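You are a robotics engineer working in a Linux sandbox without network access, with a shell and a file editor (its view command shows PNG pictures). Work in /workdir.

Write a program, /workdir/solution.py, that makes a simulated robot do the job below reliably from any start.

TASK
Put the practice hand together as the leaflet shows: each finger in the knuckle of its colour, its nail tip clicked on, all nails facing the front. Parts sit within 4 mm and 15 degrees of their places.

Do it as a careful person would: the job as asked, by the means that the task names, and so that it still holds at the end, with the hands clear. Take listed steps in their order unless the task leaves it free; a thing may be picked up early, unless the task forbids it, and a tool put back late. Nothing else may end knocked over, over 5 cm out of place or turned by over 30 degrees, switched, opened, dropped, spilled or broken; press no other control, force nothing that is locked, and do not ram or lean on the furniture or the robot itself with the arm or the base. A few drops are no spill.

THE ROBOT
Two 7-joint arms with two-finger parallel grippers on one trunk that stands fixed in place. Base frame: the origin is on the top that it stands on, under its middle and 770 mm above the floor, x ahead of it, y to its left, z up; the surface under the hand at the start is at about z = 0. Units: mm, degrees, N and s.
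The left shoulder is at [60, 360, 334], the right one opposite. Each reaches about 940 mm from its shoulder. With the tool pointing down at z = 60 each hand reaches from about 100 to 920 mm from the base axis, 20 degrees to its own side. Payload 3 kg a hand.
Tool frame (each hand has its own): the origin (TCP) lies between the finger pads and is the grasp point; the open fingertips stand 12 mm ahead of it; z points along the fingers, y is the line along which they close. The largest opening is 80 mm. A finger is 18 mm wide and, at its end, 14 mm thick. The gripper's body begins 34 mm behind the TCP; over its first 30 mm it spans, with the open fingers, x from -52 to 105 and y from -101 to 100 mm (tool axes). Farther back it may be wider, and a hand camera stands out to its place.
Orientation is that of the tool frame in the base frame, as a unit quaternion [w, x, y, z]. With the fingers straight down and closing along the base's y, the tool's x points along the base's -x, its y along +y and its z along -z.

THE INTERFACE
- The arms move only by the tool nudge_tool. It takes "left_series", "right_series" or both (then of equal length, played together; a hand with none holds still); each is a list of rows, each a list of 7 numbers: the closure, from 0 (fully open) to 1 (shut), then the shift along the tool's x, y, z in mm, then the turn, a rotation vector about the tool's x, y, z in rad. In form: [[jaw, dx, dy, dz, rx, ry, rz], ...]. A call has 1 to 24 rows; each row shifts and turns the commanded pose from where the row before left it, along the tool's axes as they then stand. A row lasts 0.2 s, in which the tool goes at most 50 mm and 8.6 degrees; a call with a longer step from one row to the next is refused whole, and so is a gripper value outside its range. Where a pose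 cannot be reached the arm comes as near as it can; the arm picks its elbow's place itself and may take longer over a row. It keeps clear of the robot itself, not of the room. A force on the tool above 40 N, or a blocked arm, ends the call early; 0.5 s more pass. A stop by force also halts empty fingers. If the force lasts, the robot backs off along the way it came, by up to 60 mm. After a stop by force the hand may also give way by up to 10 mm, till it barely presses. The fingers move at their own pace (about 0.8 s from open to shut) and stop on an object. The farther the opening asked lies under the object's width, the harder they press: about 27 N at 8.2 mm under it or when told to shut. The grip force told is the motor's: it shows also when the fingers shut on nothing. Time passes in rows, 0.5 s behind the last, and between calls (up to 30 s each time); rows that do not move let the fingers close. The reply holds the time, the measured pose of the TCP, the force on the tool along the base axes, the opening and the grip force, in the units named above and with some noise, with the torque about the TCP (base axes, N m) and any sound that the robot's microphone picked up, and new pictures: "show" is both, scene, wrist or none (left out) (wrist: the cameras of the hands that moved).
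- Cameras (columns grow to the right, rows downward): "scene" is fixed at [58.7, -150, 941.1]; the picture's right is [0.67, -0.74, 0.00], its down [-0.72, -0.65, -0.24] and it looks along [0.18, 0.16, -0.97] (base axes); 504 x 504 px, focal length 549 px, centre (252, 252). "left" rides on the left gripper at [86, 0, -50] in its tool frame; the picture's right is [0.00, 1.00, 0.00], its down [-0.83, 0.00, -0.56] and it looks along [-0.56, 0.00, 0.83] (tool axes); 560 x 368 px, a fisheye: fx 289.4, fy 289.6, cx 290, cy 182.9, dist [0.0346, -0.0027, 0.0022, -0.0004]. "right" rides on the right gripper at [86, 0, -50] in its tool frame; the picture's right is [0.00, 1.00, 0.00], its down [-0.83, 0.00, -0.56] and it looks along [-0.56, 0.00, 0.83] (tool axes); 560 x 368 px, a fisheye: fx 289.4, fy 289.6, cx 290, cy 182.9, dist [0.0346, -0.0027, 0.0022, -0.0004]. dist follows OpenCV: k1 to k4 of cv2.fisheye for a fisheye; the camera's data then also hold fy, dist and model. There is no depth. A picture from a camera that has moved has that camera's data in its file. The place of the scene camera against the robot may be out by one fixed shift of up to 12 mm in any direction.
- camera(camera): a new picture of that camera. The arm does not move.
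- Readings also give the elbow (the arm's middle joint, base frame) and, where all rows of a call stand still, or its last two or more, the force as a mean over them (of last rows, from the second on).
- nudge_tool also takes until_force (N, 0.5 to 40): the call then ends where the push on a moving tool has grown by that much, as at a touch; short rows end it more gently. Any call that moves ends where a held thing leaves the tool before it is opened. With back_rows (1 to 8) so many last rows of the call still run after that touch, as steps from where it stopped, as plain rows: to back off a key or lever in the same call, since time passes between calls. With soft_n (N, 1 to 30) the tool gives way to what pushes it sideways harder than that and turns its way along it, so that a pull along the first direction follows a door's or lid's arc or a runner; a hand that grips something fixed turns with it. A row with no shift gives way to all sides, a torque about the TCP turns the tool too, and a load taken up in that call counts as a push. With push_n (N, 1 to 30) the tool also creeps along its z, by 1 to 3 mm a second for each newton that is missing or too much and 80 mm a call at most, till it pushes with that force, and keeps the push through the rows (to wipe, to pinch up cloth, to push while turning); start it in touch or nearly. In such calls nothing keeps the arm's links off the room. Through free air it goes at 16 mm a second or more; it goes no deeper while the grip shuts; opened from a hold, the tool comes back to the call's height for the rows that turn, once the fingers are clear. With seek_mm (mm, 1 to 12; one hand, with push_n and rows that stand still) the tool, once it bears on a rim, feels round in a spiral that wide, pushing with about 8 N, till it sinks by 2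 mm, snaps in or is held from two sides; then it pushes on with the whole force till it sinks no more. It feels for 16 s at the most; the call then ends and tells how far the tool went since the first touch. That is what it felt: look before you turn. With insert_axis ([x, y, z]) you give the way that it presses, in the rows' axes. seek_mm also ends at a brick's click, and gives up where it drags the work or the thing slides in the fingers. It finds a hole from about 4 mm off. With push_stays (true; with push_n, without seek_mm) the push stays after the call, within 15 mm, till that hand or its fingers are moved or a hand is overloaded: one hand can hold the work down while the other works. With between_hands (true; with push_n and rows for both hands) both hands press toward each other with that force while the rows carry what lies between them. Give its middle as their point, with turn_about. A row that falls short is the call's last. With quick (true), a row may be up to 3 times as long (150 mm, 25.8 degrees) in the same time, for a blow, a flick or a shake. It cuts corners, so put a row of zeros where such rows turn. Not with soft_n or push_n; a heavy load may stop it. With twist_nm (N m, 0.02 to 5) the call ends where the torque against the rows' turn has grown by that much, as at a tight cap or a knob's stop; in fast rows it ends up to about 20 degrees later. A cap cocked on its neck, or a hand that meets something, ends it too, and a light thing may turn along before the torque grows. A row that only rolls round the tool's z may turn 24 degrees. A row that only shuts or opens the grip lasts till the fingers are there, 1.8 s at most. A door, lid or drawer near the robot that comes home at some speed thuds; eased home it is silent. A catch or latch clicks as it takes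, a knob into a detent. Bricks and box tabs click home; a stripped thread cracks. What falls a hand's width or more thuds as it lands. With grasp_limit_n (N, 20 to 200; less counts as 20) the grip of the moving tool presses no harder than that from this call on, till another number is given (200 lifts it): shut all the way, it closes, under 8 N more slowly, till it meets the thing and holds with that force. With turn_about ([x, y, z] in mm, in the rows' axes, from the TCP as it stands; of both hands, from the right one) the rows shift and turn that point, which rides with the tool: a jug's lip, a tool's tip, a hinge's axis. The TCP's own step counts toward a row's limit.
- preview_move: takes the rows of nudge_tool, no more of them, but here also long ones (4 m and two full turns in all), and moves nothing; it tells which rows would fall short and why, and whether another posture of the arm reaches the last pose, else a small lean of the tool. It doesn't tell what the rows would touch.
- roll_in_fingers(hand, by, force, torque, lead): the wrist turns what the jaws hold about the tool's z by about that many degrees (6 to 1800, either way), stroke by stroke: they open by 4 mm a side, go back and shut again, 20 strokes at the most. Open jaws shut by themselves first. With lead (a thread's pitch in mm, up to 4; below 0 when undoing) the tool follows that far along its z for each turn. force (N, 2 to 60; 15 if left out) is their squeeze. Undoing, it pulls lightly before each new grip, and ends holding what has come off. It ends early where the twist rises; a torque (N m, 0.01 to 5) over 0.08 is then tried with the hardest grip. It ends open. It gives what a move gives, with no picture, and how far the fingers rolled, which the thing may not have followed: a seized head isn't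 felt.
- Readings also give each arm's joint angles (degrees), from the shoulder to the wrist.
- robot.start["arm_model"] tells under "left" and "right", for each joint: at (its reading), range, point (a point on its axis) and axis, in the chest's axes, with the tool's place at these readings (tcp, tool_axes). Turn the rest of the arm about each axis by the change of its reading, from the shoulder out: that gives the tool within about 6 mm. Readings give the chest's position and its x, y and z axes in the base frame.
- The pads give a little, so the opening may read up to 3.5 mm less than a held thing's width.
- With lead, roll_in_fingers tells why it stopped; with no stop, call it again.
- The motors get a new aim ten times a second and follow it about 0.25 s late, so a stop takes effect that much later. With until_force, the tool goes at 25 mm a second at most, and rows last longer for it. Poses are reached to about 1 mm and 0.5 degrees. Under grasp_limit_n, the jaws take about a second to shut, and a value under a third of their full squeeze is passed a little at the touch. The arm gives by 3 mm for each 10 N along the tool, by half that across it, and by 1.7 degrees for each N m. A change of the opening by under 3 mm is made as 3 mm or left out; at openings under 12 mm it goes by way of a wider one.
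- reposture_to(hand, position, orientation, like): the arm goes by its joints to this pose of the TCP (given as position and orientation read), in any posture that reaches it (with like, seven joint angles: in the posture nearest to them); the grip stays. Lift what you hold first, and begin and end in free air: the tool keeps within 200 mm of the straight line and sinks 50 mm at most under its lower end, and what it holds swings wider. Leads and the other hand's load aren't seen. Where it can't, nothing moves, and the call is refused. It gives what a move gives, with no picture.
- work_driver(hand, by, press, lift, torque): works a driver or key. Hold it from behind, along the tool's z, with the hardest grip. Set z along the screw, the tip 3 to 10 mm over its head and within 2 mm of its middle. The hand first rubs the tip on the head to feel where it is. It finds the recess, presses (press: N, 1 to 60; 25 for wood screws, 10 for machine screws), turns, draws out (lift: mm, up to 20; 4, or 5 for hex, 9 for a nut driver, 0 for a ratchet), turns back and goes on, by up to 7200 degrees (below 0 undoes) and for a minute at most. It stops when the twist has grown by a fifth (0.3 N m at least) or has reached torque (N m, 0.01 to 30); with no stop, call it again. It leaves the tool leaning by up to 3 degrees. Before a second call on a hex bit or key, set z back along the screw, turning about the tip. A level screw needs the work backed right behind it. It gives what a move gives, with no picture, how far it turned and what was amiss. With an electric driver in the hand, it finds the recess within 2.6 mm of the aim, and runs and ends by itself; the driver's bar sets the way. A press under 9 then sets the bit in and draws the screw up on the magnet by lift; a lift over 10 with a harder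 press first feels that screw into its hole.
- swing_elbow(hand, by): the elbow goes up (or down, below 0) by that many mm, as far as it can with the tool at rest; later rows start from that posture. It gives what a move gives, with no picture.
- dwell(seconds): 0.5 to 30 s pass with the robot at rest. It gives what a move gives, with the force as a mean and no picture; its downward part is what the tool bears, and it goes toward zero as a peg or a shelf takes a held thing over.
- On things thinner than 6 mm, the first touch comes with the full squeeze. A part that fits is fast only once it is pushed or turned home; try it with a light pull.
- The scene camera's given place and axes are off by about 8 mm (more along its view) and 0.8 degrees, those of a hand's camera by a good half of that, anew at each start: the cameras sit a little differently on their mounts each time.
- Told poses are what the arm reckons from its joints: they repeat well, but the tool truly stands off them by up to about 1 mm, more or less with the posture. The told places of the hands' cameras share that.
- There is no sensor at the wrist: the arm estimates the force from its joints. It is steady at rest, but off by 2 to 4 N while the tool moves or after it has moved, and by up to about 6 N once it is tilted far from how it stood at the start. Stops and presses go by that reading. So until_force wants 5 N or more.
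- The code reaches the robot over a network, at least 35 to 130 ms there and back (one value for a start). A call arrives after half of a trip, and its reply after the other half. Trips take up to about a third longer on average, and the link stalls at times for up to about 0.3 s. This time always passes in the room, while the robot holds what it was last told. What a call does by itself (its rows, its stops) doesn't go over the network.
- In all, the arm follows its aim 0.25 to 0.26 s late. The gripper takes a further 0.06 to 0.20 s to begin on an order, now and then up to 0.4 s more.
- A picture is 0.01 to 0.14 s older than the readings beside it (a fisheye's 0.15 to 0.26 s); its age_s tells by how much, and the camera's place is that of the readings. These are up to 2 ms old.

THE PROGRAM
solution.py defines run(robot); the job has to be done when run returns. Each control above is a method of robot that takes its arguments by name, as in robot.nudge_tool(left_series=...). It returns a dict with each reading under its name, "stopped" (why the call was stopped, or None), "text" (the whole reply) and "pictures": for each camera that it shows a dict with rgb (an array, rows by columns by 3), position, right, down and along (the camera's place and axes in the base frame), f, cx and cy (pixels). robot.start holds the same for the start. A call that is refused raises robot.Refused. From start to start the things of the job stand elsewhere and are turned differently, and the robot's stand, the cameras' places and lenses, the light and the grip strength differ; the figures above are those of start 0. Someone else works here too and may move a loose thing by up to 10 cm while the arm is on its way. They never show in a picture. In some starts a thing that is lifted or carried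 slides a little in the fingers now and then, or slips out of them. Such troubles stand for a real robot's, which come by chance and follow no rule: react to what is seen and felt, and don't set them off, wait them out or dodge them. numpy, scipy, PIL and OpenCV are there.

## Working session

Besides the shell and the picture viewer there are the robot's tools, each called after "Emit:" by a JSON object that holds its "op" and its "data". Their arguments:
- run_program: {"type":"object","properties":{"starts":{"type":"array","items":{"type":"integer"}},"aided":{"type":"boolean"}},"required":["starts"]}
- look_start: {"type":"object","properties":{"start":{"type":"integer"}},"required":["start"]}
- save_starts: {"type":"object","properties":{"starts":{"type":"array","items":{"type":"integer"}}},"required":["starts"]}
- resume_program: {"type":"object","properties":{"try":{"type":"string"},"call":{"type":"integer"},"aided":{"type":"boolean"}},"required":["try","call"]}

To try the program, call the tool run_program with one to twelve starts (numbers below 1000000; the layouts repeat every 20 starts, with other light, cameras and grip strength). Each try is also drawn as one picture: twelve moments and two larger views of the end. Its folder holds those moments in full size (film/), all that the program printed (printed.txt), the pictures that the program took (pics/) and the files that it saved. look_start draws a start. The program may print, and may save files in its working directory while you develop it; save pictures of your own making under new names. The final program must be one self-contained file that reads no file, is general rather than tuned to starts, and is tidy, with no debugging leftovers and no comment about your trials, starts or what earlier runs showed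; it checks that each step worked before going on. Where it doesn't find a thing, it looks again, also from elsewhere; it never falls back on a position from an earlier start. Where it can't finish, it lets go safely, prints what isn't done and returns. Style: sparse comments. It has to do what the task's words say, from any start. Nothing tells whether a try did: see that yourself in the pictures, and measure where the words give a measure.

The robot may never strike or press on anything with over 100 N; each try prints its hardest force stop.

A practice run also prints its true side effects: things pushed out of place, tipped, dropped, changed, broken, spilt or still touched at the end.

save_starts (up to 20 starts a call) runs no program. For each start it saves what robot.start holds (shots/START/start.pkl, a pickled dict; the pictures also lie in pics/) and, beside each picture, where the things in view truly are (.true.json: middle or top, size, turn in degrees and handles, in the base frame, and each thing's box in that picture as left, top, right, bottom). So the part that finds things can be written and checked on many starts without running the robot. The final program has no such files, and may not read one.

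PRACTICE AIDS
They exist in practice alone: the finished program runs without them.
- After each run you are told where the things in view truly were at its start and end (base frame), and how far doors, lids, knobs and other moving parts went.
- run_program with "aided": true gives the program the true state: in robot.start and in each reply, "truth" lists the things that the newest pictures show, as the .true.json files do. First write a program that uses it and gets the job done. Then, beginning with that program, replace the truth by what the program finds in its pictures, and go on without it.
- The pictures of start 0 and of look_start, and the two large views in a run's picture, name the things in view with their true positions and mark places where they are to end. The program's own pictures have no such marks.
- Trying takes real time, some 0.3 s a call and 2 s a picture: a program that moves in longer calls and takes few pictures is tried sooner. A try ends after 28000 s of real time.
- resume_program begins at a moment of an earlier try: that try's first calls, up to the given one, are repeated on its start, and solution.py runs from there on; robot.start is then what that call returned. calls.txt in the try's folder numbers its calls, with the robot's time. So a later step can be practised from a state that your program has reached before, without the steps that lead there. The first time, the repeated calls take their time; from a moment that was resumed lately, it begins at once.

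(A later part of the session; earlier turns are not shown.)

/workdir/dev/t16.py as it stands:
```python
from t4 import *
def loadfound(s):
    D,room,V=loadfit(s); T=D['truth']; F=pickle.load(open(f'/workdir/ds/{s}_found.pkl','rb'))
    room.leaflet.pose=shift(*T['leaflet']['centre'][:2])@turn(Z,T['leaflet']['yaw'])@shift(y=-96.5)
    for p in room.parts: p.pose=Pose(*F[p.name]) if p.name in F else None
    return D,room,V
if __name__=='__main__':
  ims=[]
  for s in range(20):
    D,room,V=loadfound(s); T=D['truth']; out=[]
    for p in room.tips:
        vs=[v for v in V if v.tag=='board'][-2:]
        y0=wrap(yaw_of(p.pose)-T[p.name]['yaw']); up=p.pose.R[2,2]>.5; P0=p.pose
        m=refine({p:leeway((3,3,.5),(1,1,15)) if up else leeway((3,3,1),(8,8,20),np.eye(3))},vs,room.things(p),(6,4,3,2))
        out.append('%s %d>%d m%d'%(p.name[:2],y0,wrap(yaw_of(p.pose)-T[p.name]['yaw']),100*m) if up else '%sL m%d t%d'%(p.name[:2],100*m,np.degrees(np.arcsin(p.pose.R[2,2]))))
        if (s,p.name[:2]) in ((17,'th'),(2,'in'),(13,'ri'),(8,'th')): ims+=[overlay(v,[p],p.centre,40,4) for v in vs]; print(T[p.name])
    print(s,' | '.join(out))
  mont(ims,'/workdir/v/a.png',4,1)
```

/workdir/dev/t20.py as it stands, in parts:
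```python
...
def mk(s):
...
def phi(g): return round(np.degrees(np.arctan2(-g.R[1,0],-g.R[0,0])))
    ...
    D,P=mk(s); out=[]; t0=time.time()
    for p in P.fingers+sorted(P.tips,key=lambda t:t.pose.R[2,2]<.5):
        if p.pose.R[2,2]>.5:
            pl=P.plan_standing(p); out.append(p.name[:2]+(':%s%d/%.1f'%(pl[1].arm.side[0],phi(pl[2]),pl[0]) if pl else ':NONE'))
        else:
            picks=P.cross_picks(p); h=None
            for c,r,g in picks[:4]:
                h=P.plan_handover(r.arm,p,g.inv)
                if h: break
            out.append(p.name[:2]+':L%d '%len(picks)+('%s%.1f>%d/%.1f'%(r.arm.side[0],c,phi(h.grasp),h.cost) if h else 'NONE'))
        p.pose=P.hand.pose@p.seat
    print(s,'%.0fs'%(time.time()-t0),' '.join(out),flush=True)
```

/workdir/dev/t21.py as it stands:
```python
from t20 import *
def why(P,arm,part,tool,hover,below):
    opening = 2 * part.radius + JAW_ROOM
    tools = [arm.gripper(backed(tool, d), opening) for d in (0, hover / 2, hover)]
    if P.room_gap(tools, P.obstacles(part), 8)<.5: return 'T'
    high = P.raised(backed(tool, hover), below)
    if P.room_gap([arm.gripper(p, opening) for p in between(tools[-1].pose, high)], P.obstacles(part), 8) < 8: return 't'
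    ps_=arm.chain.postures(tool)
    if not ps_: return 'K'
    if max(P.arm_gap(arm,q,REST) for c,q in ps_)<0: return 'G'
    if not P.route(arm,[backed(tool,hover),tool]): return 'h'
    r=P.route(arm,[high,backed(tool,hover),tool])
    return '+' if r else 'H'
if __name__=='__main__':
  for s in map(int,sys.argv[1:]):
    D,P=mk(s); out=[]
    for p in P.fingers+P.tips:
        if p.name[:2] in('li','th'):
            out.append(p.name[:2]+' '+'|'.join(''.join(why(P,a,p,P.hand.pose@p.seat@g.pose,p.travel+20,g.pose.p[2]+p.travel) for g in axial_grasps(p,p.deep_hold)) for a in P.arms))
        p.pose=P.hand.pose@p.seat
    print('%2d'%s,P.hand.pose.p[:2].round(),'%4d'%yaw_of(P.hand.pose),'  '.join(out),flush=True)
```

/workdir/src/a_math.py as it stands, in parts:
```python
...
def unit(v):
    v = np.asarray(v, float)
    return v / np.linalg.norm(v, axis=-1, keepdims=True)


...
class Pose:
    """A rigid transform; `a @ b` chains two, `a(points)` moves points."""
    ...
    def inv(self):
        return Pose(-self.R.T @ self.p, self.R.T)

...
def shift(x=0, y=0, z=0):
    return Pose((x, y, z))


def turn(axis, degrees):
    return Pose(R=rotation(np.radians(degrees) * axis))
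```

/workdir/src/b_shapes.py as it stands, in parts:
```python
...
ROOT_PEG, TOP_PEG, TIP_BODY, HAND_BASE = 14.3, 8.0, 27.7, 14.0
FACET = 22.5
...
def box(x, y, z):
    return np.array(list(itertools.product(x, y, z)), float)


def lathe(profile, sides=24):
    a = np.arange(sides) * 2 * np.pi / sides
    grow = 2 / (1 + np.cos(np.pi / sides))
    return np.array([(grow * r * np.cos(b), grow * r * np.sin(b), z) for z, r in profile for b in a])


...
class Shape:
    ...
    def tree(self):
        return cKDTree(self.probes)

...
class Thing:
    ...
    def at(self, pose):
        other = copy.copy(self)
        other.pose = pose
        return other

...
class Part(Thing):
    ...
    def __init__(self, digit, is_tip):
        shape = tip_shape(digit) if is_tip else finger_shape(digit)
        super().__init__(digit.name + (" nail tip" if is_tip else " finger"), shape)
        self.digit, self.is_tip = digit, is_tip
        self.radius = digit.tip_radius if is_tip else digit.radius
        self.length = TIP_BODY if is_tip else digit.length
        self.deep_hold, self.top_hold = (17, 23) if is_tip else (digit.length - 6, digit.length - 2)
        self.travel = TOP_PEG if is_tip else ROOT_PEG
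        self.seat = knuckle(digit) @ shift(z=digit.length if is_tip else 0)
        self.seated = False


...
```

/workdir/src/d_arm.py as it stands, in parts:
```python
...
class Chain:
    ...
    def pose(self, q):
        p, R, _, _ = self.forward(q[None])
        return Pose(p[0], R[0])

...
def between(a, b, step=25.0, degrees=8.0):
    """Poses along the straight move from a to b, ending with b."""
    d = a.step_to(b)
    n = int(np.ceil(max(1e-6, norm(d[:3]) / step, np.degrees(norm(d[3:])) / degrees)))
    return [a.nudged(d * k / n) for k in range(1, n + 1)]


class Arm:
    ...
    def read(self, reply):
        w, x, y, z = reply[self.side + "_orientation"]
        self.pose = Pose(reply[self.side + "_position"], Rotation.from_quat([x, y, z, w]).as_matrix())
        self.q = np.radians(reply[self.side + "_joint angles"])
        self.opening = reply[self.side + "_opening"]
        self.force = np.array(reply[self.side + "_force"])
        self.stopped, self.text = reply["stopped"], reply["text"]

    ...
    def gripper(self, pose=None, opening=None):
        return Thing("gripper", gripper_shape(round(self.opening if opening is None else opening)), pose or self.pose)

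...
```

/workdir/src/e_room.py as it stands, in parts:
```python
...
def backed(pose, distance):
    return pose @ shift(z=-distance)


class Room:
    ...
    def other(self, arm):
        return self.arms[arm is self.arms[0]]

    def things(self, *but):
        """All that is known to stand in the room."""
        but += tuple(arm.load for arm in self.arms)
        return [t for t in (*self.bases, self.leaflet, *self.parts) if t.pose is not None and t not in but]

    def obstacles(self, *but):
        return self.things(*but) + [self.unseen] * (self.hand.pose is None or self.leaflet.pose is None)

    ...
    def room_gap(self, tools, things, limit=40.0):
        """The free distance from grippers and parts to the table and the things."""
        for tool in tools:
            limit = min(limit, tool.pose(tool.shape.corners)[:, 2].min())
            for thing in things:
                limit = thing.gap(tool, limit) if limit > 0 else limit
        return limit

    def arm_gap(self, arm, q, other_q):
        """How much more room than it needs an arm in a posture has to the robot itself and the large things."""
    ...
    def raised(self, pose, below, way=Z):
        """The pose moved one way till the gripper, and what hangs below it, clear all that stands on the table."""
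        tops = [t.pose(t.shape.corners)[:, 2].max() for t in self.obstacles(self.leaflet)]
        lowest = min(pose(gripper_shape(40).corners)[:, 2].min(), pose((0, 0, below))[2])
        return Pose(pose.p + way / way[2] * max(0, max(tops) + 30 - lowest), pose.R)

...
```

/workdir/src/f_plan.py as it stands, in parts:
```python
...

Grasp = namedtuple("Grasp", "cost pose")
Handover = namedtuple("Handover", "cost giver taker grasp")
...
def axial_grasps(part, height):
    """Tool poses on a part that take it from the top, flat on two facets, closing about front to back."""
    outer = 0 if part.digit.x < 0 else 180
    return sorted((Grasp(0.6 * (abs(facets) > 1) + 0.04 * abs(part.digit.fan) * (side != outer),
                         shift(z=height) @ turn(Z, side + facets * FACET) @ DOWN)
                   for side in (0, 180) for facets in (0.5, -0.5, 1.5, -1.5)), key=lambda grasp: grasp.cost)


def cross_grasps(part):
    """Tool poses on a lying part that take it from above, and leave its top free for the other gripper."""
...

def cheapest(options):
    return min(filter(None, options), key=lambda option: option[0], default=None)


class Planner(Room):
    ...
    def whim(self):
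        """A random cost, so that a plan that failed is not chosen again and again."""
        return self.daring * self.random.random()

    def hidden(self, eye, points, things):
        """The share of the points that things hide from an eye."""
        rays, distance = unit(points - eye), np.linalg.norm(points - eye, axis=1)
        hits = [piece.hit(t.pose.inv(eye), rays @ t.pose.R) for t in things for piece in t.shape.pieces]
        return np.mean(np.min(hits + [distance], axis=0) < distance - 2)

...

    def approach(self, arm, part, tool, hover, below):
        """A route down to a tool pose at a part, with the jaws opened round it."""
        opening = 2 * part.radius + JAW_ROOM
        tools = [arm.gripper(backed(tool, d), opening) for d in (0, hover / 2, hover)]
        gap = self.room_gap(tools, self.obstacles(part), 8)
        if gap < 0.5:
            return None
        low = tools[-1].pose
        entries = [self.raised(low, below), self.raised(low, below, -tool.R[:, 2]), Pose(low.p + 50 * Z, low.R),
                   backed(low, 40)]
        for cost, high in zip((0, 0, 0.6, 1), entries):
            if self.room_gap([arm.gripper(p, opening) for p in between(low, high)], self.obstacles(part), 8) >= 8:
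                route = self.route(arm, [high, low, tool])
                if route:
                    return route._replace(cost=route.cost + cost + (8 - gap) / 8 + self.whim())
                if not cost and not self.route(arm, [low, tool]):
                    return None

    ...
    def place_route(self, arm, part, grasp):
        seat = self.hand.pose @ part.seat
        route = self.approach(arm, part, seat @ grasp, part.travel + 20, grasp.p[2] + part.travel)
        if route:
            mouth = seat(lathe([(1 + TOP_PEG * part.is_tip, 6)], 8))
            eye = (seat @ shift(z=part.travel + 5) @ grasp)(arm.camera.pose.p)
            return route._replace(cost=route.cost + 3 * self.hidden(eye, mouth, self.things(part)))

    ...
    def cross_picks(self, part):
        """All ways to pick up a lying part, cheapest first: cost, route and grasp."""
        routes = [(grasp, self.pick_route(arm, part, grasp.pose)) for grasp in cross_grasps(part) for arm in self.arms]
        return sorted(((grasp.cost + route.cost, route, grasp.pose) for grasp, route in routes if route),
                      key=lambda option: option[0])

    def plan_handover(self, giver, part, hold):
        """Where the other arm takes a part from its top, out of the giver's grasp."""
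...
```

```bash
cd /workdir/dev; cat > t23.py <<'EOF'
from t21 import *
for s,n in ((8,'thumb finger'),(15,'ring nail tip'),(8,'ring nail tip'),(11,'thumb nail tip'),(17,'index nail tip'),(19,'ring nail tip')):
    D,P=mk(s)
    for p in P.parts:
        if p.name!=n and (not p.is_tip or ('tip' in n and p.pose.R[2,2]>.5)): p.pose=P.hand.pose@p.seat
    p=[p for p in P.parts if p.name==n][0]
    print(s,n,p.pose.p.round(),'axis',p.pose.R[:,2].round(2),'nail',-p.pose.R[:,1].round(2))
    G=cross_grasps(p)
    print('  ','|'.join(''.join(why(P,a,p,p.pose@g.pose,HOVER,20) for g in G) for a in P.arms))
    for c,r,g in P.cross_picks(p)[:7]:
        giver=r.arm; taker=P.other(giver)
        gaps=[round(min(giver.gripper(g,2*p.radius).gap(taker.gripper(backed(x.pose,d),2*p.radius+12),4) for d in (0,20)),1) for x in axial_grasps(p,p.top_hold)]
        print('   ',giver.side,'cam',g.R[2,0].round(2),'lean',g.R[2,2].round(2),gaps,''.join('+' if P.place_route(taker,p,x.pose) else '-' for x in axial_grasps(p,p.top_hold)), P.plan_handover(giver,p,g.inv) is not None)
EOF
python t23.py
```

```text
8 thumb finger [211. 351.  10.] axis [0.05 1.   0.  ] nail [ 0.82 -0.04 -0.57]
   GGKKKKKKKK|GGGGGGKGKG
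15 ring nail tip [ 269. -117.   10.] axis [ 0.99 -0.16  0.  ] nail [-0.16 -0.98 -0.11]
   TTTTTTTTTT|TTTTTTTTTT
8 ring nail tip [ 294. -179.   20.] axis [ 0.43 -0.9   0.  ] nail [0.9  0.43 0.1 ]
   T++T+G+T+T|T+HTHG+T+T
    left cam -0.98 lean -0.21 [-1.7, 0.2, -1.7, 0.2, -0.5, -2.7, -0.5, -2.7] ++++++++ False
    left cam 1.0 lean 0.0 [-8.4, -15.0, -2.3, -2.6, 0.2, -2.3, 0.3, -2.7] ++++++++ False
    left cam 0.98 lean -0.21 [-12.9, -14.1, -13.5, -13.4, -9.8, -7.8, -9.8, -13.9] ++++++++ False
    left cam -0.91 lean -0.41 [-3.8, -1.2, -11.2, -8.8, -8.4, -3.2, -8.4, -11.0] ++++++++ False
    left cam 0.91 lean -0.41 [-17.8, -14.3, -17.8, -14.3, -25.3, -21.3, -25.3, -21.3] ++++++++ False
    right cam -0.91 lean -0.41 [-3.8, -1.2, -11.2, -8.8, -8.4, -3.2, -8.4, -11.0] ++++++++ False
    right cam 1.0 lean 0.0 [-8.4, -15.0, -2.3, -2.6, 0.2, -2.3, 0.3, -2.7] ++++++++ False
11 thumb nail tip [ 235. -170.   21.] axis [-0.18 -0.98  0.  ] nail [ 0.98 -0.18 -0.09]
   +++t+H+T+G|hhHtH+HTHG
    left cam -1.0 lean 0.0 [0.5, -0.3, -0.9, 0.1, 0.5, -0.3, -0.9, 0.2] ++++++++ False
    left cam -0.98 lean -0.21 [0.2, -1.9, -2.0, -0.7, 0.5, -1.9, -2.0, -0.3] ++++++++ False
    left cam 0.98 lean -0.21 [-13.6, -13.1, -11.7, -10.2, -13.1, -14.5, -7.9, -10.2] ++++++++ False
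    left cam -0.91 lean -0.41 [-9.2, -11.2, -10.4, -8.8, -1.4, -4.1, -3.5, -8.8] ++++++++ False
    left cam 1.0 lean 0.0 [-3.3, -3.6, -3.3, 0.1, -14.1, -10.2, -1.3, 0.4] ++++++++ False
    left cam 0.91 lean -0.41 [-15.6, -18.6, -22.5, -25.7, -15.6, -18.6, -22.5, -25.7] ++++++++ False
    left cam 0.98 lean 0.21 [2.1, 2.1, 2.4, 2.6, -13.3, -5.0, 2.3, 2.6] ++++++++ True
17 index nail tip [ 277. -244.   21.] axis [0.9  0.44 0.  ] nail [-0.44  0.9  -0.03]
   +++G+++G+G|hh+H+H+K+K
    left cam -1.0 lean 0.0 [0.3, 0.0, 0.5, 0.0, -0.7, 0.2, -0.7, -0.3] +-++++++ False
    left cam 1.0 lean 0.0 [-2.3, -3.1, -14.7, -14.0, -1.9, -1.7, -0.7, -0.3] +-++++++ False
    left cam -0.98 lean -0.21 [-0.3, -1.2, 0.2, -1.2, -0.8, -0.5, -1.8, -1.3] +-++++++ False
    left cam 0.98 lean -0.21 [-13.2, -13.7, -14.3, -13.9, -12.2, -10.4, -5.9, -7.6] +-++++++ False
    left cam 0.98 lean 0.21 [2.4, 2.6, -14.8, -9.5, 2.6, 2.6, 2.6, 2.6] +-++++++ True
    left cam -0.91 lean -0.41 [-9.3, -11.1, -1.4, -2.0, -7.9, -6.5, -4.7, -6.3] +-++++++ False
    left cam 0.91 lean -0.41 [-15.8, -16.8, -15.8, -16.8, -22.9, -24.1, -22.9, -24.1] +-++++++ False
19 ring nail tip [ 343. -173.   21.] axis [-0.71 -0.71  0.  ] nail [ 0.7  -0.7  -0.09]
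   TT+T+T+TGT|TT+T+THTHT
    left cam -0.98 lean -0.21 [0.2, -1.6, 0.2, -1.6, -2.4, -0.5, -2.4, -0.5] ++++++++ False
    left cam -0.91 lean -0.41 [-1.2, -3.5, -9.2, -11.2, -3.3, -8.0, -10.3, -8.0] ++++++++ False
    left cam 0.98 lean -0.21 [-13.8, -14.6, -13.5, -13.8, -7.2, -9.4, -12.7, -9.9] ++++++++ False
    right cam -0.98 lean -0.21 [0.2, -1.6, 0.2, -1.6, -2.4, -0.5, -2.4, -0.5] ++++++++ False
    right cam 0.98 lean -0.21 [-13.8, -14.6, -13.5, -13.8, -7.2, -9.4, -12.7, -9.9] ++++++++ False
    right cam -0.91 lean -0.41 [-1.2, -3.5, -9.2, -11.2, -3.3, -8.0, -10.3, -8.0] ++++++++ False
    right cam 0.91 lean -0.41 [-14.5, -17.6, -14.5, -17.6, -21.6, -25.1, -21.6, -25.1] ++++++++ False
```

```bash
cd /workdir && python - <<'EOF'
s=open('/workdir/src/b_shapes.py').read()
s=s.replace("""(17, 23) if is_tip else (digit.length - 6, digit.length - 2)""","""17 if is_tip else digit.length - 6, max(24.5, self.length - 4)""")
open('/workdir/src/b_shapes.py','w').write(s)
s=open('/workdir/src/f_plan.py').read()
a=s.index('Grasp = namedtuple'); b=s.index("def cheapest")
s=s[:a]+'''Grasp = namedtuple("Grasp", "cost pose opening")
Pick = namedtuple("Pick", "cost route grasp")
Handover = namedtuple("Handover", "cost giving taking grasp")
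HOVER, JAW_ROOM, STAGGER = 36.0, 12.0, 23.5


def axial_grasps(part, height):
    """Grasps that take a part from its top, flat on two facets, closing about front to back."""
    outer = 0 if part.digit.x < 0 else 180
    return sorted((Grasp(0.6 * (abs(facets) > 1) + 0.04 * abs(part.digit.fan) * (side != outer),
                         shift(z=height) @ turn(Z, side + facets * FACET) @ DOWN, 2 * part.radius + JAW_ROOM)
                   for side in (0, 180) for facets in (0.5, -0.5, 1.5, -1.5)), key=lambda grasp: grasp.cost)


def from_above(part, height, opening, skew, lean, roll):
    """A tool pose on a lying part; unskewed, it closes across the part with the camera toward its foot."""
    down = unit(-part.pose.R[2] * (1, 1, 0))
    pose = Pose(R=np.c_[-Z, np.cross(down, -Z), down]) @ turn(Z, skew) @ turn(Y, lean) @ turn(X, roll)
    fingertips = pose(box((-9.5, 9.5), (-opening / 2 - 14.5, opening / 2 + 14.5), (11.5,)))
    lift = ((fingertips @ down).max() - part.radius + 1.5) / (pose.R[:, 2] @ down)
    return shift(z=height) @ backed(pose, max(0, lift)) if lift < 9 else None


def cross_grasps(part):
    """Grasps on a lying part that leave its top free for the other gripper."""
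    opening = 2 * part.radius + JAW_ROOM
    ways = [(0, -12, 0), (0, 0, 0.3), (0, -22, 0.3), (180, 12, 0.3), (180, 22, 0.5)]
    grasps = [Grasp(cost + abs(roll) / 15, from_above(part, part.top_hold - STAGGER - abs(lean) / 10, opening,
                                                      skew, lean, roll), opening)
              for skew, lean, cost in ways for roll in (0, 6, -6)]
    return [grasp for grasp in grasps if grasp.pose]


def moving_grasps(part):
    """Grasps on a lying part that only serve to move it: across, askew or by its ends."""
    low, high = (0, TIP_BODY) if part.is_tip else (-ROOT_PEG, part.length + TOP_PEG)
    ways = [(0, part.length / 2, 2 * part.radius + JAW_ROOM, 0)]
    if high - low < 62:
        ways.append((90, (low + high) / 2, high - low + JAW_ROOM, 0.5))
    if part.length > 30:
        ways += [(skew, part.length / 2, 2.5 * part.radius + 2 * JAW_ROOM, 1) for skew in (35, -35)]
    grasps = [Grasp(cost + abs(lean) / 30, from_above(part, height, opening, skew + flip, lean, 0), opening)
              for skew, height, opening, cost in ways for flip in (0, 180) for lean in (0, 12, -12, 24, -24, 34)]
    return [grasp for grasp in grasps if grasp.pose]


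'''+s[b:]
a=s.index("    def approach")
s=s[:a]+'''    def approach(self, arm, part, pose, grasp, hover):
        """A route down to a part at a pose, with the jaws opened round it."""
        def gap(poses):
            return self.room_gap([arm.gripper(p, grasp.opening) for p in poses], self.obstacles(part), 8)

        tool = pose @ grasp.pose
        low, below = backed(tool, hover), grasp.pose.inv(part.shape.corners)[:, 2].max()
        tightest = gap([tool, backed(tool, hover / 2), low])
        if tightest < 0.5 or not self.route(arm, [low, tool]):
            return None
        entries = [self.raised(low, below), self.raised(low, below, -tool.R[:, 2]), Pose(low.p + 50 * Z, low.R),
                   backed(low, 40)]
        for cost, high in zip((0, 0, 0.6, 1), entries):
            route = gap(between(low, high)) > min(7, tightest) and self.route(arm, [high, low, tool])
            if route:
                return route._replace(cost=route.cost + cost + (8 - tightest) / 8 + self.whim())

    def picks(self, part, grasps):
        """All ways to pick up a part with these grasps, cheapest first."""
        routes = [(self.approach(arm, part, part.pose, grasp, HOVER), grasp) for grasp in grasps for arm in self.arms]
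        return sorted((Pick(route.cost + grasp.cost, route, grasp) for route, grasp in routes if route),
                      key=lambda pick: pick.cost)

    def place_route(self, arm, part, grasp):
        seat = self.hand.pose @ part.seat
        route = self.approach(arm, part, seat, grasp, part.travel + 20)
        if route:
            mouth = seat(lathe([(1 + TOP_PEG * part.is_tip, 6)], 8))
            eye = (seat @ shift(z=part.travel + 5) @ grasp.pose)(arm.camera.pose.p)
            return route._replace(cost=route.cost + 3 * self.hidden(eye, mouth, self.things(part)))

    def plan_standing(self, part):
        """The best pick after which the same arm can put a standing part in."""
        best = None
        for pick in self.picks(part, axial_grasps(part, part.deep_hold)):
            place = (not best or pick.cost < best.cost) and self.place_route(pick.route.arm, part, pick.grasp)
            if place:
                best = cheapest([best, pick._replace(cost=pick.cost + place.cost)])
        return best

    def plan_lying(self, part):
        """The best pick of a lying part after which the other arm can take it over."""
        return next((pick for pick in self.picks(part, cross_grasps(part))[:8]
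                     if self.plan_handover(pick.route.arm, part, pick.grasp.pose.inv)), None)

    def plan_handover(self, giver, part, hold):
        """Where the other arm takes a part by its top out of the giver's grasp."""
        taker, holding = self.other(giver), giver.gripper(hold.inv, 2 * part.radius)
        grasps = []
        for grasp in axial_grasps(part, part.top_hold):
            gap = min(holding.gap(taker.gripper(backed(grasp.pose, d), grasp.opening), 3) for d in (0, 20))
            place = gap > 0.8 and self.place_route(taker, part, grasp)
            if place:
                grasps.append(grasp._replace(cost=grasp.cost + place.cost + (3 - gap) / 3))
        grasps.sort(key=lambda grasp: grasp.cost)
        side, back = np.sign(giver.chain.shoulder[1]), -hold.inv.R[:, 2]
        giver_up = turn(Z, -90 - np.degrees(np.arctan2(back[1], back[0])))
        meetings = [(abs(tilt - 45) / 40 + abs(heading) / 50 + abs(spin) / 50 + abs(x - 400) / 200 + z / 300 - 0.9,
                     shift(x, 0, z) @ turn(Z, 90 * (1 + side) + heading) @ turn(X, -tilt) @ turn(Z, spin) @ giver_up)
                    for tilt in (45, 25, 65) for heading in (0, 35, -35) for spin in (0, 35, -35)
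                    for x in (330, 400, 470) for z in (270, 330)]
        best = None
        for cost, place in sorted(meetings, key=lambda meeting: meeting[0]):
            if not grasps or best and best.cost < cost + grasps[0].cost + 1:
                break
            tool = place @ hold.inv
            if self.room_gap([giver.gripper(tool, 40), part.at(place)], self.obstacles(part), 25) < 25:
                continue
            giving = self.route(giver, [backed(tool, 50), tool])
            for grasp in grasps[:4] if giving else []:
                tool = place @ grasp.pose
                if self.room_gap([taker.gripper(tool, 40)], self.obstacles(part), 25) >= 25:
                    taking = self.route(taker, [backed(tool, 90), backed(tool, HOVER), tool], giving.last_q)
                    if taking and self.arm_gap(giver, giving.q, taking.last_q) > 0:
                        total = cost + grasp.cost + giving.cost + taking.cost + self.whim()
                        best = cheapest([best, Handover(total, giving, taking, grasp)])
        return best

    def clearings(self, arm, part, pose, grasp):
        """Poses, level with the given one, in which an arm can set a part down in the open, with their routes."""
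        grid = np.array([(x, y, 10) for x in range(260, 480, 30) for y in range(-330, 331, 30)], float)
        room = np.min([t.shape.tree.query(t.pose.inv(grid))[0] - 60 * (t in (self.hand, self.leaflet))
                       for t in self.things(part)], axis=0)
        middle = shift(*-pose(part.shape.centre)[:2], -pose(part.shape.corners)[:, 2].min())
        for spot in grid[np.argsort(-np.minimum(room, 70) + np.abs(grid[:, 1]) / 50)[:12]]:
            for heading in range(0, 360, 45):
                place = shift(*spot[:2]) @ turn(Z, heading) @ middle @ pose
                route = self.approach(arm, part, shift(z=1) @ place, grasp, HOVER)
                if route:
                    yield place, route
'''
open('/workdir/src/f_plan.py','w').write(s)
s=open('/workdir/dev/t20.py').read()
a=s.index("    for p in P.fingers+sorted")
s=s[:a]+'''    for p in P.fingers+sorted(P.tips,key=lambda t:t.pose.R[2,2]<.5):
        if p.pose.R[2,2]>.5:
            pl=P.plan_standing(p)
            if not pl or pl.cost>2.5: out.append(p.name[:2]+(':%s%d/%.1f'%(pl.route.arm.side[0],phi(pl.grasp.pose),pl.cost) if pl else ':NONE'))
        else:
            pl=P.plan_lying(p); txt=''
            if not pl:
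                mv=P.picks(p,moving_grasps(p)); txt='move%d '%len(mv)
                if mv:
                    txt+='%s%.1f '%(mv[0].route.arm.side[0],mv[0].cost)
                    for k,(place,route) in enumerate(P.clearings(mv[0].route.arm,p,p.pose,mv[0].grasp)):
                        p.pose=place; pl=P.plan_lying(p)
                        if pl: txt+='%d@%s '%(k,place.p[:2].round()); break
            h=pl and P.plan_handover(pl.route.arm,p,pl.grasp.pose.inv)
            out.append(p.name[:2]+':L'+txt+('%s%.1f(%d,%d)>%d/%.1f'%(pl.route.arm.side[0],pl.cost,np.sign(pl.grasp.pose.R[2,0]),np.degrees(np.arcsin(pl.grasp.pose.R[2,2])),phi(h.grasp.pose),h.cost) if h else 'NONE'))
        p.pose=P.hand.pose@p.seat
    print(s,'%.0fs'%(time.time()-t0),'  '.join(out),flush=True)
'''
open('/workdir/dev/t20.py','w').write(s)
EOF
cd dev; (python t20.py $(seq 0 9) > /tmp/a.txt 2>&1 &  python t20.py $(seq 10 19) > /tmp/b.txt 2>&1; wait); cat /tmp/a.txt /tmp/b.txt | cut -c1-220
```

```text
0 12s th:l11/3.3  mi:Ll0.7(-1,12)>-169/1.1  in:Ll1.3(1,12)>-11/1.1
1 13s th:Lr0.8(-1,12)>-11/3.0
2 16s th:Lr1.1(-1,12)>11/3.4  th:Ll1.8(1,12)>-11/1.2
3 10s ri:Ll1.0(-1,12)>-169/1.1
4 12s th:Lr0.9(-1,12)>11/1.9  mi:Ll0.7(-1,12)>-11/1.1
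5 14s th:Lr2.3(-1,11)>-34/2.4  mi:Ll0.7(-1,12)>-11/1.1  li:Ll0.7(-1,12)>-169/1.0
6 16s th:Lr0.8(-1,12)>-34/2.0  mi:Ll0.8(-1,12)>-11/1.1  li:Ll0.8(-1,12)>-169/1.5
7 13s li:r169/2.7  mi:Ll1.1(-1,22)>-11/1.1  in:Ll0.9(-1,12)>-11/1.2
8 15s th:Lmove5 r2.6 0@[447. 276.] l0.9(-1,12)>-11/1.5  ri:Ll1.8(-1,0)>-169/1.9  li:Ll0.8(-1,12)>169/2.6  th:Ll1.0(-1,12)>-11/1.3
9 12s th:Ll0.9(-1,0)>-11/1.9
10 12s th:l-11/3.8  ri:Ll1.1(-1,12)>-169/1.1
11 12s th:Ll1.1(-1,0)>11/1.3
12 13s th:Lr0.8(-1,12)>11/1.6  mi:Ll0.7(-1,12)>11/1.1
13 13s 
14 15s th:r-34/2.6  li:Ll0.9(-1,12)>169/1.3  th:Ll1.0(-1,12)>-34/3.6
15 14s ri:Lmove4 l2.1 0@[421. 153.] l1.1(-1,0)>169/1.6  li:Ll0.4(-1,12)>-169/3.1  th:Ll0.8(-1,12)>-11/1.2
16 12s mi:Ll0.8(-1,12)>-169/1.1  in:Ll1.1(-1,0)>-11/2.2
17 13s th:Lr1.5(-1,22)>-11/4.0  in:Ll1.1(-1,0)>-34/2.1  th:Ll1.7(-1,0)>-11/1.6
18 12s mi:Ll0.8(-1,12)>169/1.1
19 12s th:Lr1.0(-1,12)>-11/1.9  ri:Ll1.5(-1,0)>169/1.7  li:Ll1.0(-1,12)>-169/2.5
```

```bash
cd /workdir && wc -l src/*.py && cat src/a_math.py src/b_shapes.py
```

```text
   71 src/a_math.py
  229 src/b_shapes.py
  263 src/c_vision.py
  157 src/c_zsearch.py
  176 src/d_arm.py
  143 src/e_room.py
  179 src/f_plan.py
 1218 total
import copy
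import functools
import itertools
from collections import namedtuple

import cv2
import numpy as np
from scipy.linalg import block_diag
from scipy.spatial import ConvexHull, cKDTree
from scipy.spatial.transform import Rotation

X, Y, Z = np.eye(3)


def unit(v):
    v = np.asarray(v, float)
    return v / np.linalg.norm(v, axis=-1, keepdims=True)


def norm(v):
    return float(np.linalg.norm(v))


def rotation(vector):
    return cv2.Rodrigues(np.asarray(vector, float))[0]


def turns(axis, angles):
    k = np.cross(np.eye(3), axis)
    return np.eye(3) + np.sin(angles)[:, None, None] * k + (1 - np.cos(angles))[:, None, None] * (k @ k)


class Pose:
    """A rigid transform; `a @ b` chains two, `a(points)` moves points."""

    def __init__(self, p=(0, 0, 0), R=np.eye(3)):
        self.p, self.R = np.array(p, float), np.array(R, float)

    def __matmul__(self, other):
        return Pose(self.R @ other.p + self.p, self.R @ other.R)

    def __call__(self, points):
        return np.asarray(points, float) @ self.R.T + self.p

    @property
    def inv(self):
        return Pose(-self.R.T @ self.p, self.R.T)

    @property
    def rotvec(self):
        return Rotation.from_matrix(self.R).as_rotvec()

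    @property
    def angle(self):
        return np.degrees(np.arccos(np.clip((np.trace(self.R) - 1) / 2, -1, 1)))

    def nudged(self, step):
        return self @ Pose(step[:3], rotation(step[3:]))

    def step_to(self, other):
        d = self.inv @ other
        return np.r_[d.p, d.rotvec]


def shift(x=0, y=0, z=0):
    return Pose((x, y, z))


def turn(axis, degrees):
    return Pose(R=rotation(np.radians(degrees) * axis))


# Shapes. A part's z runs from its foot to its top and its nail faces -y.

WOOD, SKIN, WHITE, DARK, RED, YELLOW, GREEN, BLUE, PURPLE, OTHER = range(10)
Digit = namedtuple("Digit", "name colour radius length tip_radius knuckle_radius x z fan")
DIGITS = [
    Digit("middle", GREEN, 9.2, 57.0, 8.75, 10.35, -11.0, 131.0, 0),
    Digit("ring", BLUE, 8.8, 51.0, 8.35, 9.95, 14.0, 128.0, 6),
    Digit("index", YELLOW, 9.0, 47.0, 8.6, 10.2, -35.8, 127.0, -8),
    Digit("little", PURPLE, 8.2, 35.0, 7.8, 9.4, 38.0, 119.0, 14),
    Digit("thumb", RED, 10.1, 25.0, 9.5, 11.3, -63.6, 90.0, -33),
]
ROOT_PEG, TOP_PEG, TIP_BODY, HAND_BASE = 14.3, 8.0, 27.7, 14.0
FACET = 22.5
SIDES = unit([v for v in itertools.product(range(-3, 4), repeat=3) if max(map(abs, v)) == 3])


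def box(x, y, z):
    return np.array(list(itertools.product(x, y, z)), float)


def lathe(profile, sides=24):
    a = np.arange(sides) * 2 * np.pi / sides
    grow = 2 / (1 + np.cos(np.pi / sides))
    return np.array([(grow * r * np.cos(b), grow * r * np.sin(b), z) for z, r in profile for b in a])


def end_face(label, z, place=Pose()):
    return Piece(label, place(box((-99, 99), (-99, 99), (z - 0.01, z + 0.01))))


def bounding_sphere(points):
    centre = (points.max(0) + points.min(0)) / 2
    return centre, np.linalg.norm(points - centre, axis=1).max()


def keyed(radius, flat, heights):
    """An octagonal prism with a flat at the back: the shape of pegs and sockets."""
    a = np.radians([180, 225, 270, 315, 360])
    half = radius - flat * np.tan(np.pi / 8)
    outline = [*zip(radius * np.cos(a), radius * np.sin(a)), (half, flat), (-half, flat)]
    return np.array([(x, y, z) for x, y in outline for z in heights])


class Piece:
    """A convex solid of one material. Marks are solids that paint the surface within them."""

    def __init__(self, label, corners, marks=(), exact=True):
        self.hull = ConvexHull(corners)
        self.label, self.marks, self.exact = label, marks, exact
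        self.corners = self.hull.points[self.hull.vertices]
        planes = self.hull.equations
        self.planes = planes[np.unique(planes.round(4), axis=0, return_index=True)[1]].astype(np.float32)
        self.centre, self.radius = bounding_sphere(self.corners)

    def gap(self, points):
        return (points.astype(np.float32) @ self.planes[:, :3].T + self.planes[:, 3]).max(1)

    def paint(self, points):
        """For each point the number of the mark on it, 0 for none."""
        found = np.zeros(len(points), int)
        for number, mark in enumerate(self.marks, 1):
            found[mark.gap(points) < 0] = number
        return found

    def hit(self, origin, rays):
        """The distance along each ray to the piece, inf for a miss."""
        distance = np.full(len(rays), np.inf)
        c = self.centre - origin
        near = np.flatnonzero(c @ c - (rays @ c) ** 2 < self.radius ** 2)
        inside = -(self.planes[:, :3] @ origin + self.planes[:, 3]).astype(np.float32)
        if len(near) and (inside < 0).any():
            inverse = self.planes[:, :3] / (inside[:, None] + 1e-9) @ rays[near].astype(np.float32).T
            enter, leave = inverse[inside < 0].min(0), inverse[inside >= 0].max(0)
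            ok = (enter > 0) & (enter > leave)
            distance[near[ok]] = 1 / enter[ok]
        return distance

    def sample(self, spacing):
        """Points spread evenly over the surface, with their normals and labels."""
        tri = self.hull.points[self.hull.simplices]
        area = np.linalg.norm(np.cross(tri[:, 1] - tri[:, 0], tri[:, 2] - tri[:, 0]), axis=1) / 2
        k = np.arange(int(area.sum() / spacing ** 2)) + 0.5
        face = np.searchsorted(np.cumsum(area), k * spacing ** 2)
        u, v = np.sqrt(k * 0.7548777 % 1), k * 0.5698403 % 1
        points = np.einsum("nk,nkj->nj", np.c_[1 - u, u * v, u - u * v], tri[face])
        labels = np.array([piece.label for piece in (self, *self.marks)])
        return points, self.hull.equations[face, :3], labels[self.paint(points)]


class Shape:
    def __init__(self, pieces, spacing):
        self.pieces, self.spacing = pieces, spacing
        self.corners = np.vstack([p.corners for p in pieces])
        self.centre, self.radius = bounding_sphere(self.corners)
        points, normals, labels = map(np.concatenate, zip(*(p.sample(spacing) for p in pieces)))
        outside = self.gap(points + 0.1 * normals) > 0
        self.points, self.normals, self.labels = points[outside], normals[outside], labels[outside]
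        self.probes = np.vstack([self.points] + [p.corners[::1 + len(p.corners) // 40] for p in pieces])

    def gap(self, points):
        return np.min([p.gap(points) for p in self.pieces], axis=0)

    def tree(self):
        return cKDTree(self.probes)

    def shown(self):
        """The area that each surface point shows from each of the SIDES."""
        areas = []
        for side in SIDES:
            eye = self.centre + (150 + 2 * self.radius) * side
            rays, distance = unit(self.points - eye), np.linalg.norm(self.points - eye, axis=1)
            seen = np.min([p.hit(eye, rays) for p in self.pieces], axis=0) > distance - 0.5
            areas.append(seen * np.maximum(0, -(rays * self.normals).sum(1)) * self.spacing ** 2)
        return np.array(areas, np.float32)


class Thing:
    def __init__(self, name, shape, pose=None):
        self.name, self.shape, self.pose = name, shape, pose

    def at(self, pose):
        other = copy.copy(self)
        other.pose = pose
        return other

    def portion(self, first, end):
        return Thing(self.name, Shape(self.shape.pieces[first:end], 4), self.pose)

    @property
    def centre(self):
        return self.pose(self.shape.centre)

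    def gap(self, other, limit=40.0):
        """The free distance to another thing, as far as it is under the limit."""
        if norm(self.centre - other.centre) > self.shape.radius + other.shape.radius + limit:
            return limit
        for a, b in ((self, other), (other, self)):
            points = (a.pose.inv @ b.pose)(b.shape.probes)
            low, high = a.shape.corners.min(0) - limit, a.shape.corners.max(0) + limit
            points = points[((points > low) & (points < high)).all(1)]
            if len(points):
                limit = min(limit, float(a.shape.gap(points).min()))
        return limit


class Part(Thing):
    """A finger or a nail tip."""

    def __init__(self, digit, is_tip):
        shape = tip_shape(digit) if is_tip else finger_shape(digit)
        super().__init__(digit.name + (" nail tip" if is_tip else " finger"), shape)
        self.digit, self.is_tip = digit, is_tip
        self.radius = digit.tip_radius if is_tip else digit.radius
        self.length = TIP_BODY if is_tip else digit.length
        self.deep_hold, self.top_hold = 17 if is_tip else digit.length - 6, max(24.5, self.length - 4)
        self.travel = TOP_PEG if is_tip else ROOT_PEG
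        self.seat = knuckle(digit) @ shift(z=digit.length if is_tip else 0)
        self.seated = False


def knuckle(digit):
    return shift(digit.x, 0, digit.z) @ turn(Y, digit.fan)


def finger_shape(digit):
    r, length = digit.radius, digit.length
    body = lathe([(0, r), (0.38 * length, r + 0.15), (0.55 * length, r + 0.4), (length, r - 0.8)])
    return Shape([
        Piece(SKIN, body),
        Piece(digit.colour, lathe([(1, r + 0.3), (5, r + 0.3)])),
        Piece(WHITE, keyed(4.3, 2.2, (length, length + TOP_PEG)), [end_face(WHITE, length + TOP_PEG)]),
        Piece(WHITE, keyed(5.6, 2.8, (-ROOT_PEG, 0))),
    ], 2.5)


def tip_shape(digit):
    r, k = digit.tip_radius, digit.tip_radius / 8.5
    sections = [(8.5, 2.8, 0.3, 0), (11, 6.5, 0.5, 2.1), (18, 7.5, 0.5, 3.2), (26, 7.2, 0.5, 3.1),
                (33, 5.6, 0.4, 1.6), (36.3, 3.2, 0.1, 0.8), (38.1, 0.8, -0.3, 0.3)]
    nail = [(half * k * s, -r - ridge + (ridge + edge * k) * s * s, z)
            for z, half, ridge, edge in sections for s in np.linspace(-1, 1, 7)]
    body = lathe([(0, r), (14, r + 0.3), (22, r - 0.4 * k), (TIP_BODY, r - 3.3 * k)])
    hole = Piece(DARK, keyed(4.6, 2.4, (-1, 0.1)))
    return Shape([Piece(SKIN, body, [hole]), Piece(digit.colour, nail)], 2.5)


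def hand_shape():
    def palm(rings):
        return Piece(SKIN, np.vstack([lathe([(z, 1)]) * (a, b, 1) for z, a, b in rings]), exact=False)

    pieces = [Piece(DARK, box((-75, 75), (-55, 55), (0, HAND_BASE)), exact=False),
              palm([(HAND_BASE, 31, 20), (36, 30, 18)]),
              palm([(36, 30, 18), (62, 44, 17), (88, 47, 15), (98, 44, 13)])]
    for digit in DIGITS:
        place, r = knuckle(digit), digit.knuckle_radius
        hole = Piece(DARK, place(keyed(5.93, 3.0, (-0.1, 1))))
        pieces.append(Piece(SKIN, place(lathe([(-32, r), (-8, r)])), exact=False))
        pieces.append(Piece(SKIN, place(lathe([(-8, r), (0, r)])), [end_face(SKIN, 0, place), hole]))
        pieces.append(Piece(digit.colour, place(lathe([(-4.9, r + 0.2), (-1, r + 0.2)]))))
    return Shape(pieces, 4)


def plate_shape(height):
    return Shape([Piece(DARK, box((-85, 85), (-65, 65), (0, height)), [end_face(DARK, height)])], 8)


def leaflet_shape():
    side = [(0, 0), (134, 265), (193, 0)]
    dark_print = Piece(DARK, box((42, 182), (0, 60), (13, 108)))
    return Shape([Piece(OTHER, [(x, y, z) for x in (-210, 210) for y, z in side], [dark_print])], 15)


@functools.lru_cache(None)
def gripper_shape(opening):
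    half = opening / 2
    pieces = [Piece(OTHER, np.vstack([box((-x, x), (-y, y), (z,)) for x, y, z in
                                    ((14, 98, -33), (25, 103, -70), (32, 103, -112))])),
              Piece(OTHER, box((-53, -25), (-19, 19), (-86, -44)))]
    camera = [(73, -59), (90, -46), (112, -74), (93, -90), (25, -102), (25, -85)]
    pieces.append(Piece(OTHER, [(x, y, z) for x, z in camera for y in (-15, 15)]))
    for s in (-1, 1):
        pieces.append(Piece(OTHER, box((-9.5, 9.5), (s * half, s * (half + 14.5)), (-8.5, 11.5))))
        pieces.append(Piece(OTHER, np.vstack([box((-10, 10), (s * (half + 8), s * (half + 16)), (-7,)),
                                            box((-12, 12), (s * (half + 13), s * (half + 29)), (-34, -24))])))
    return Shape(pieces, 8)
```

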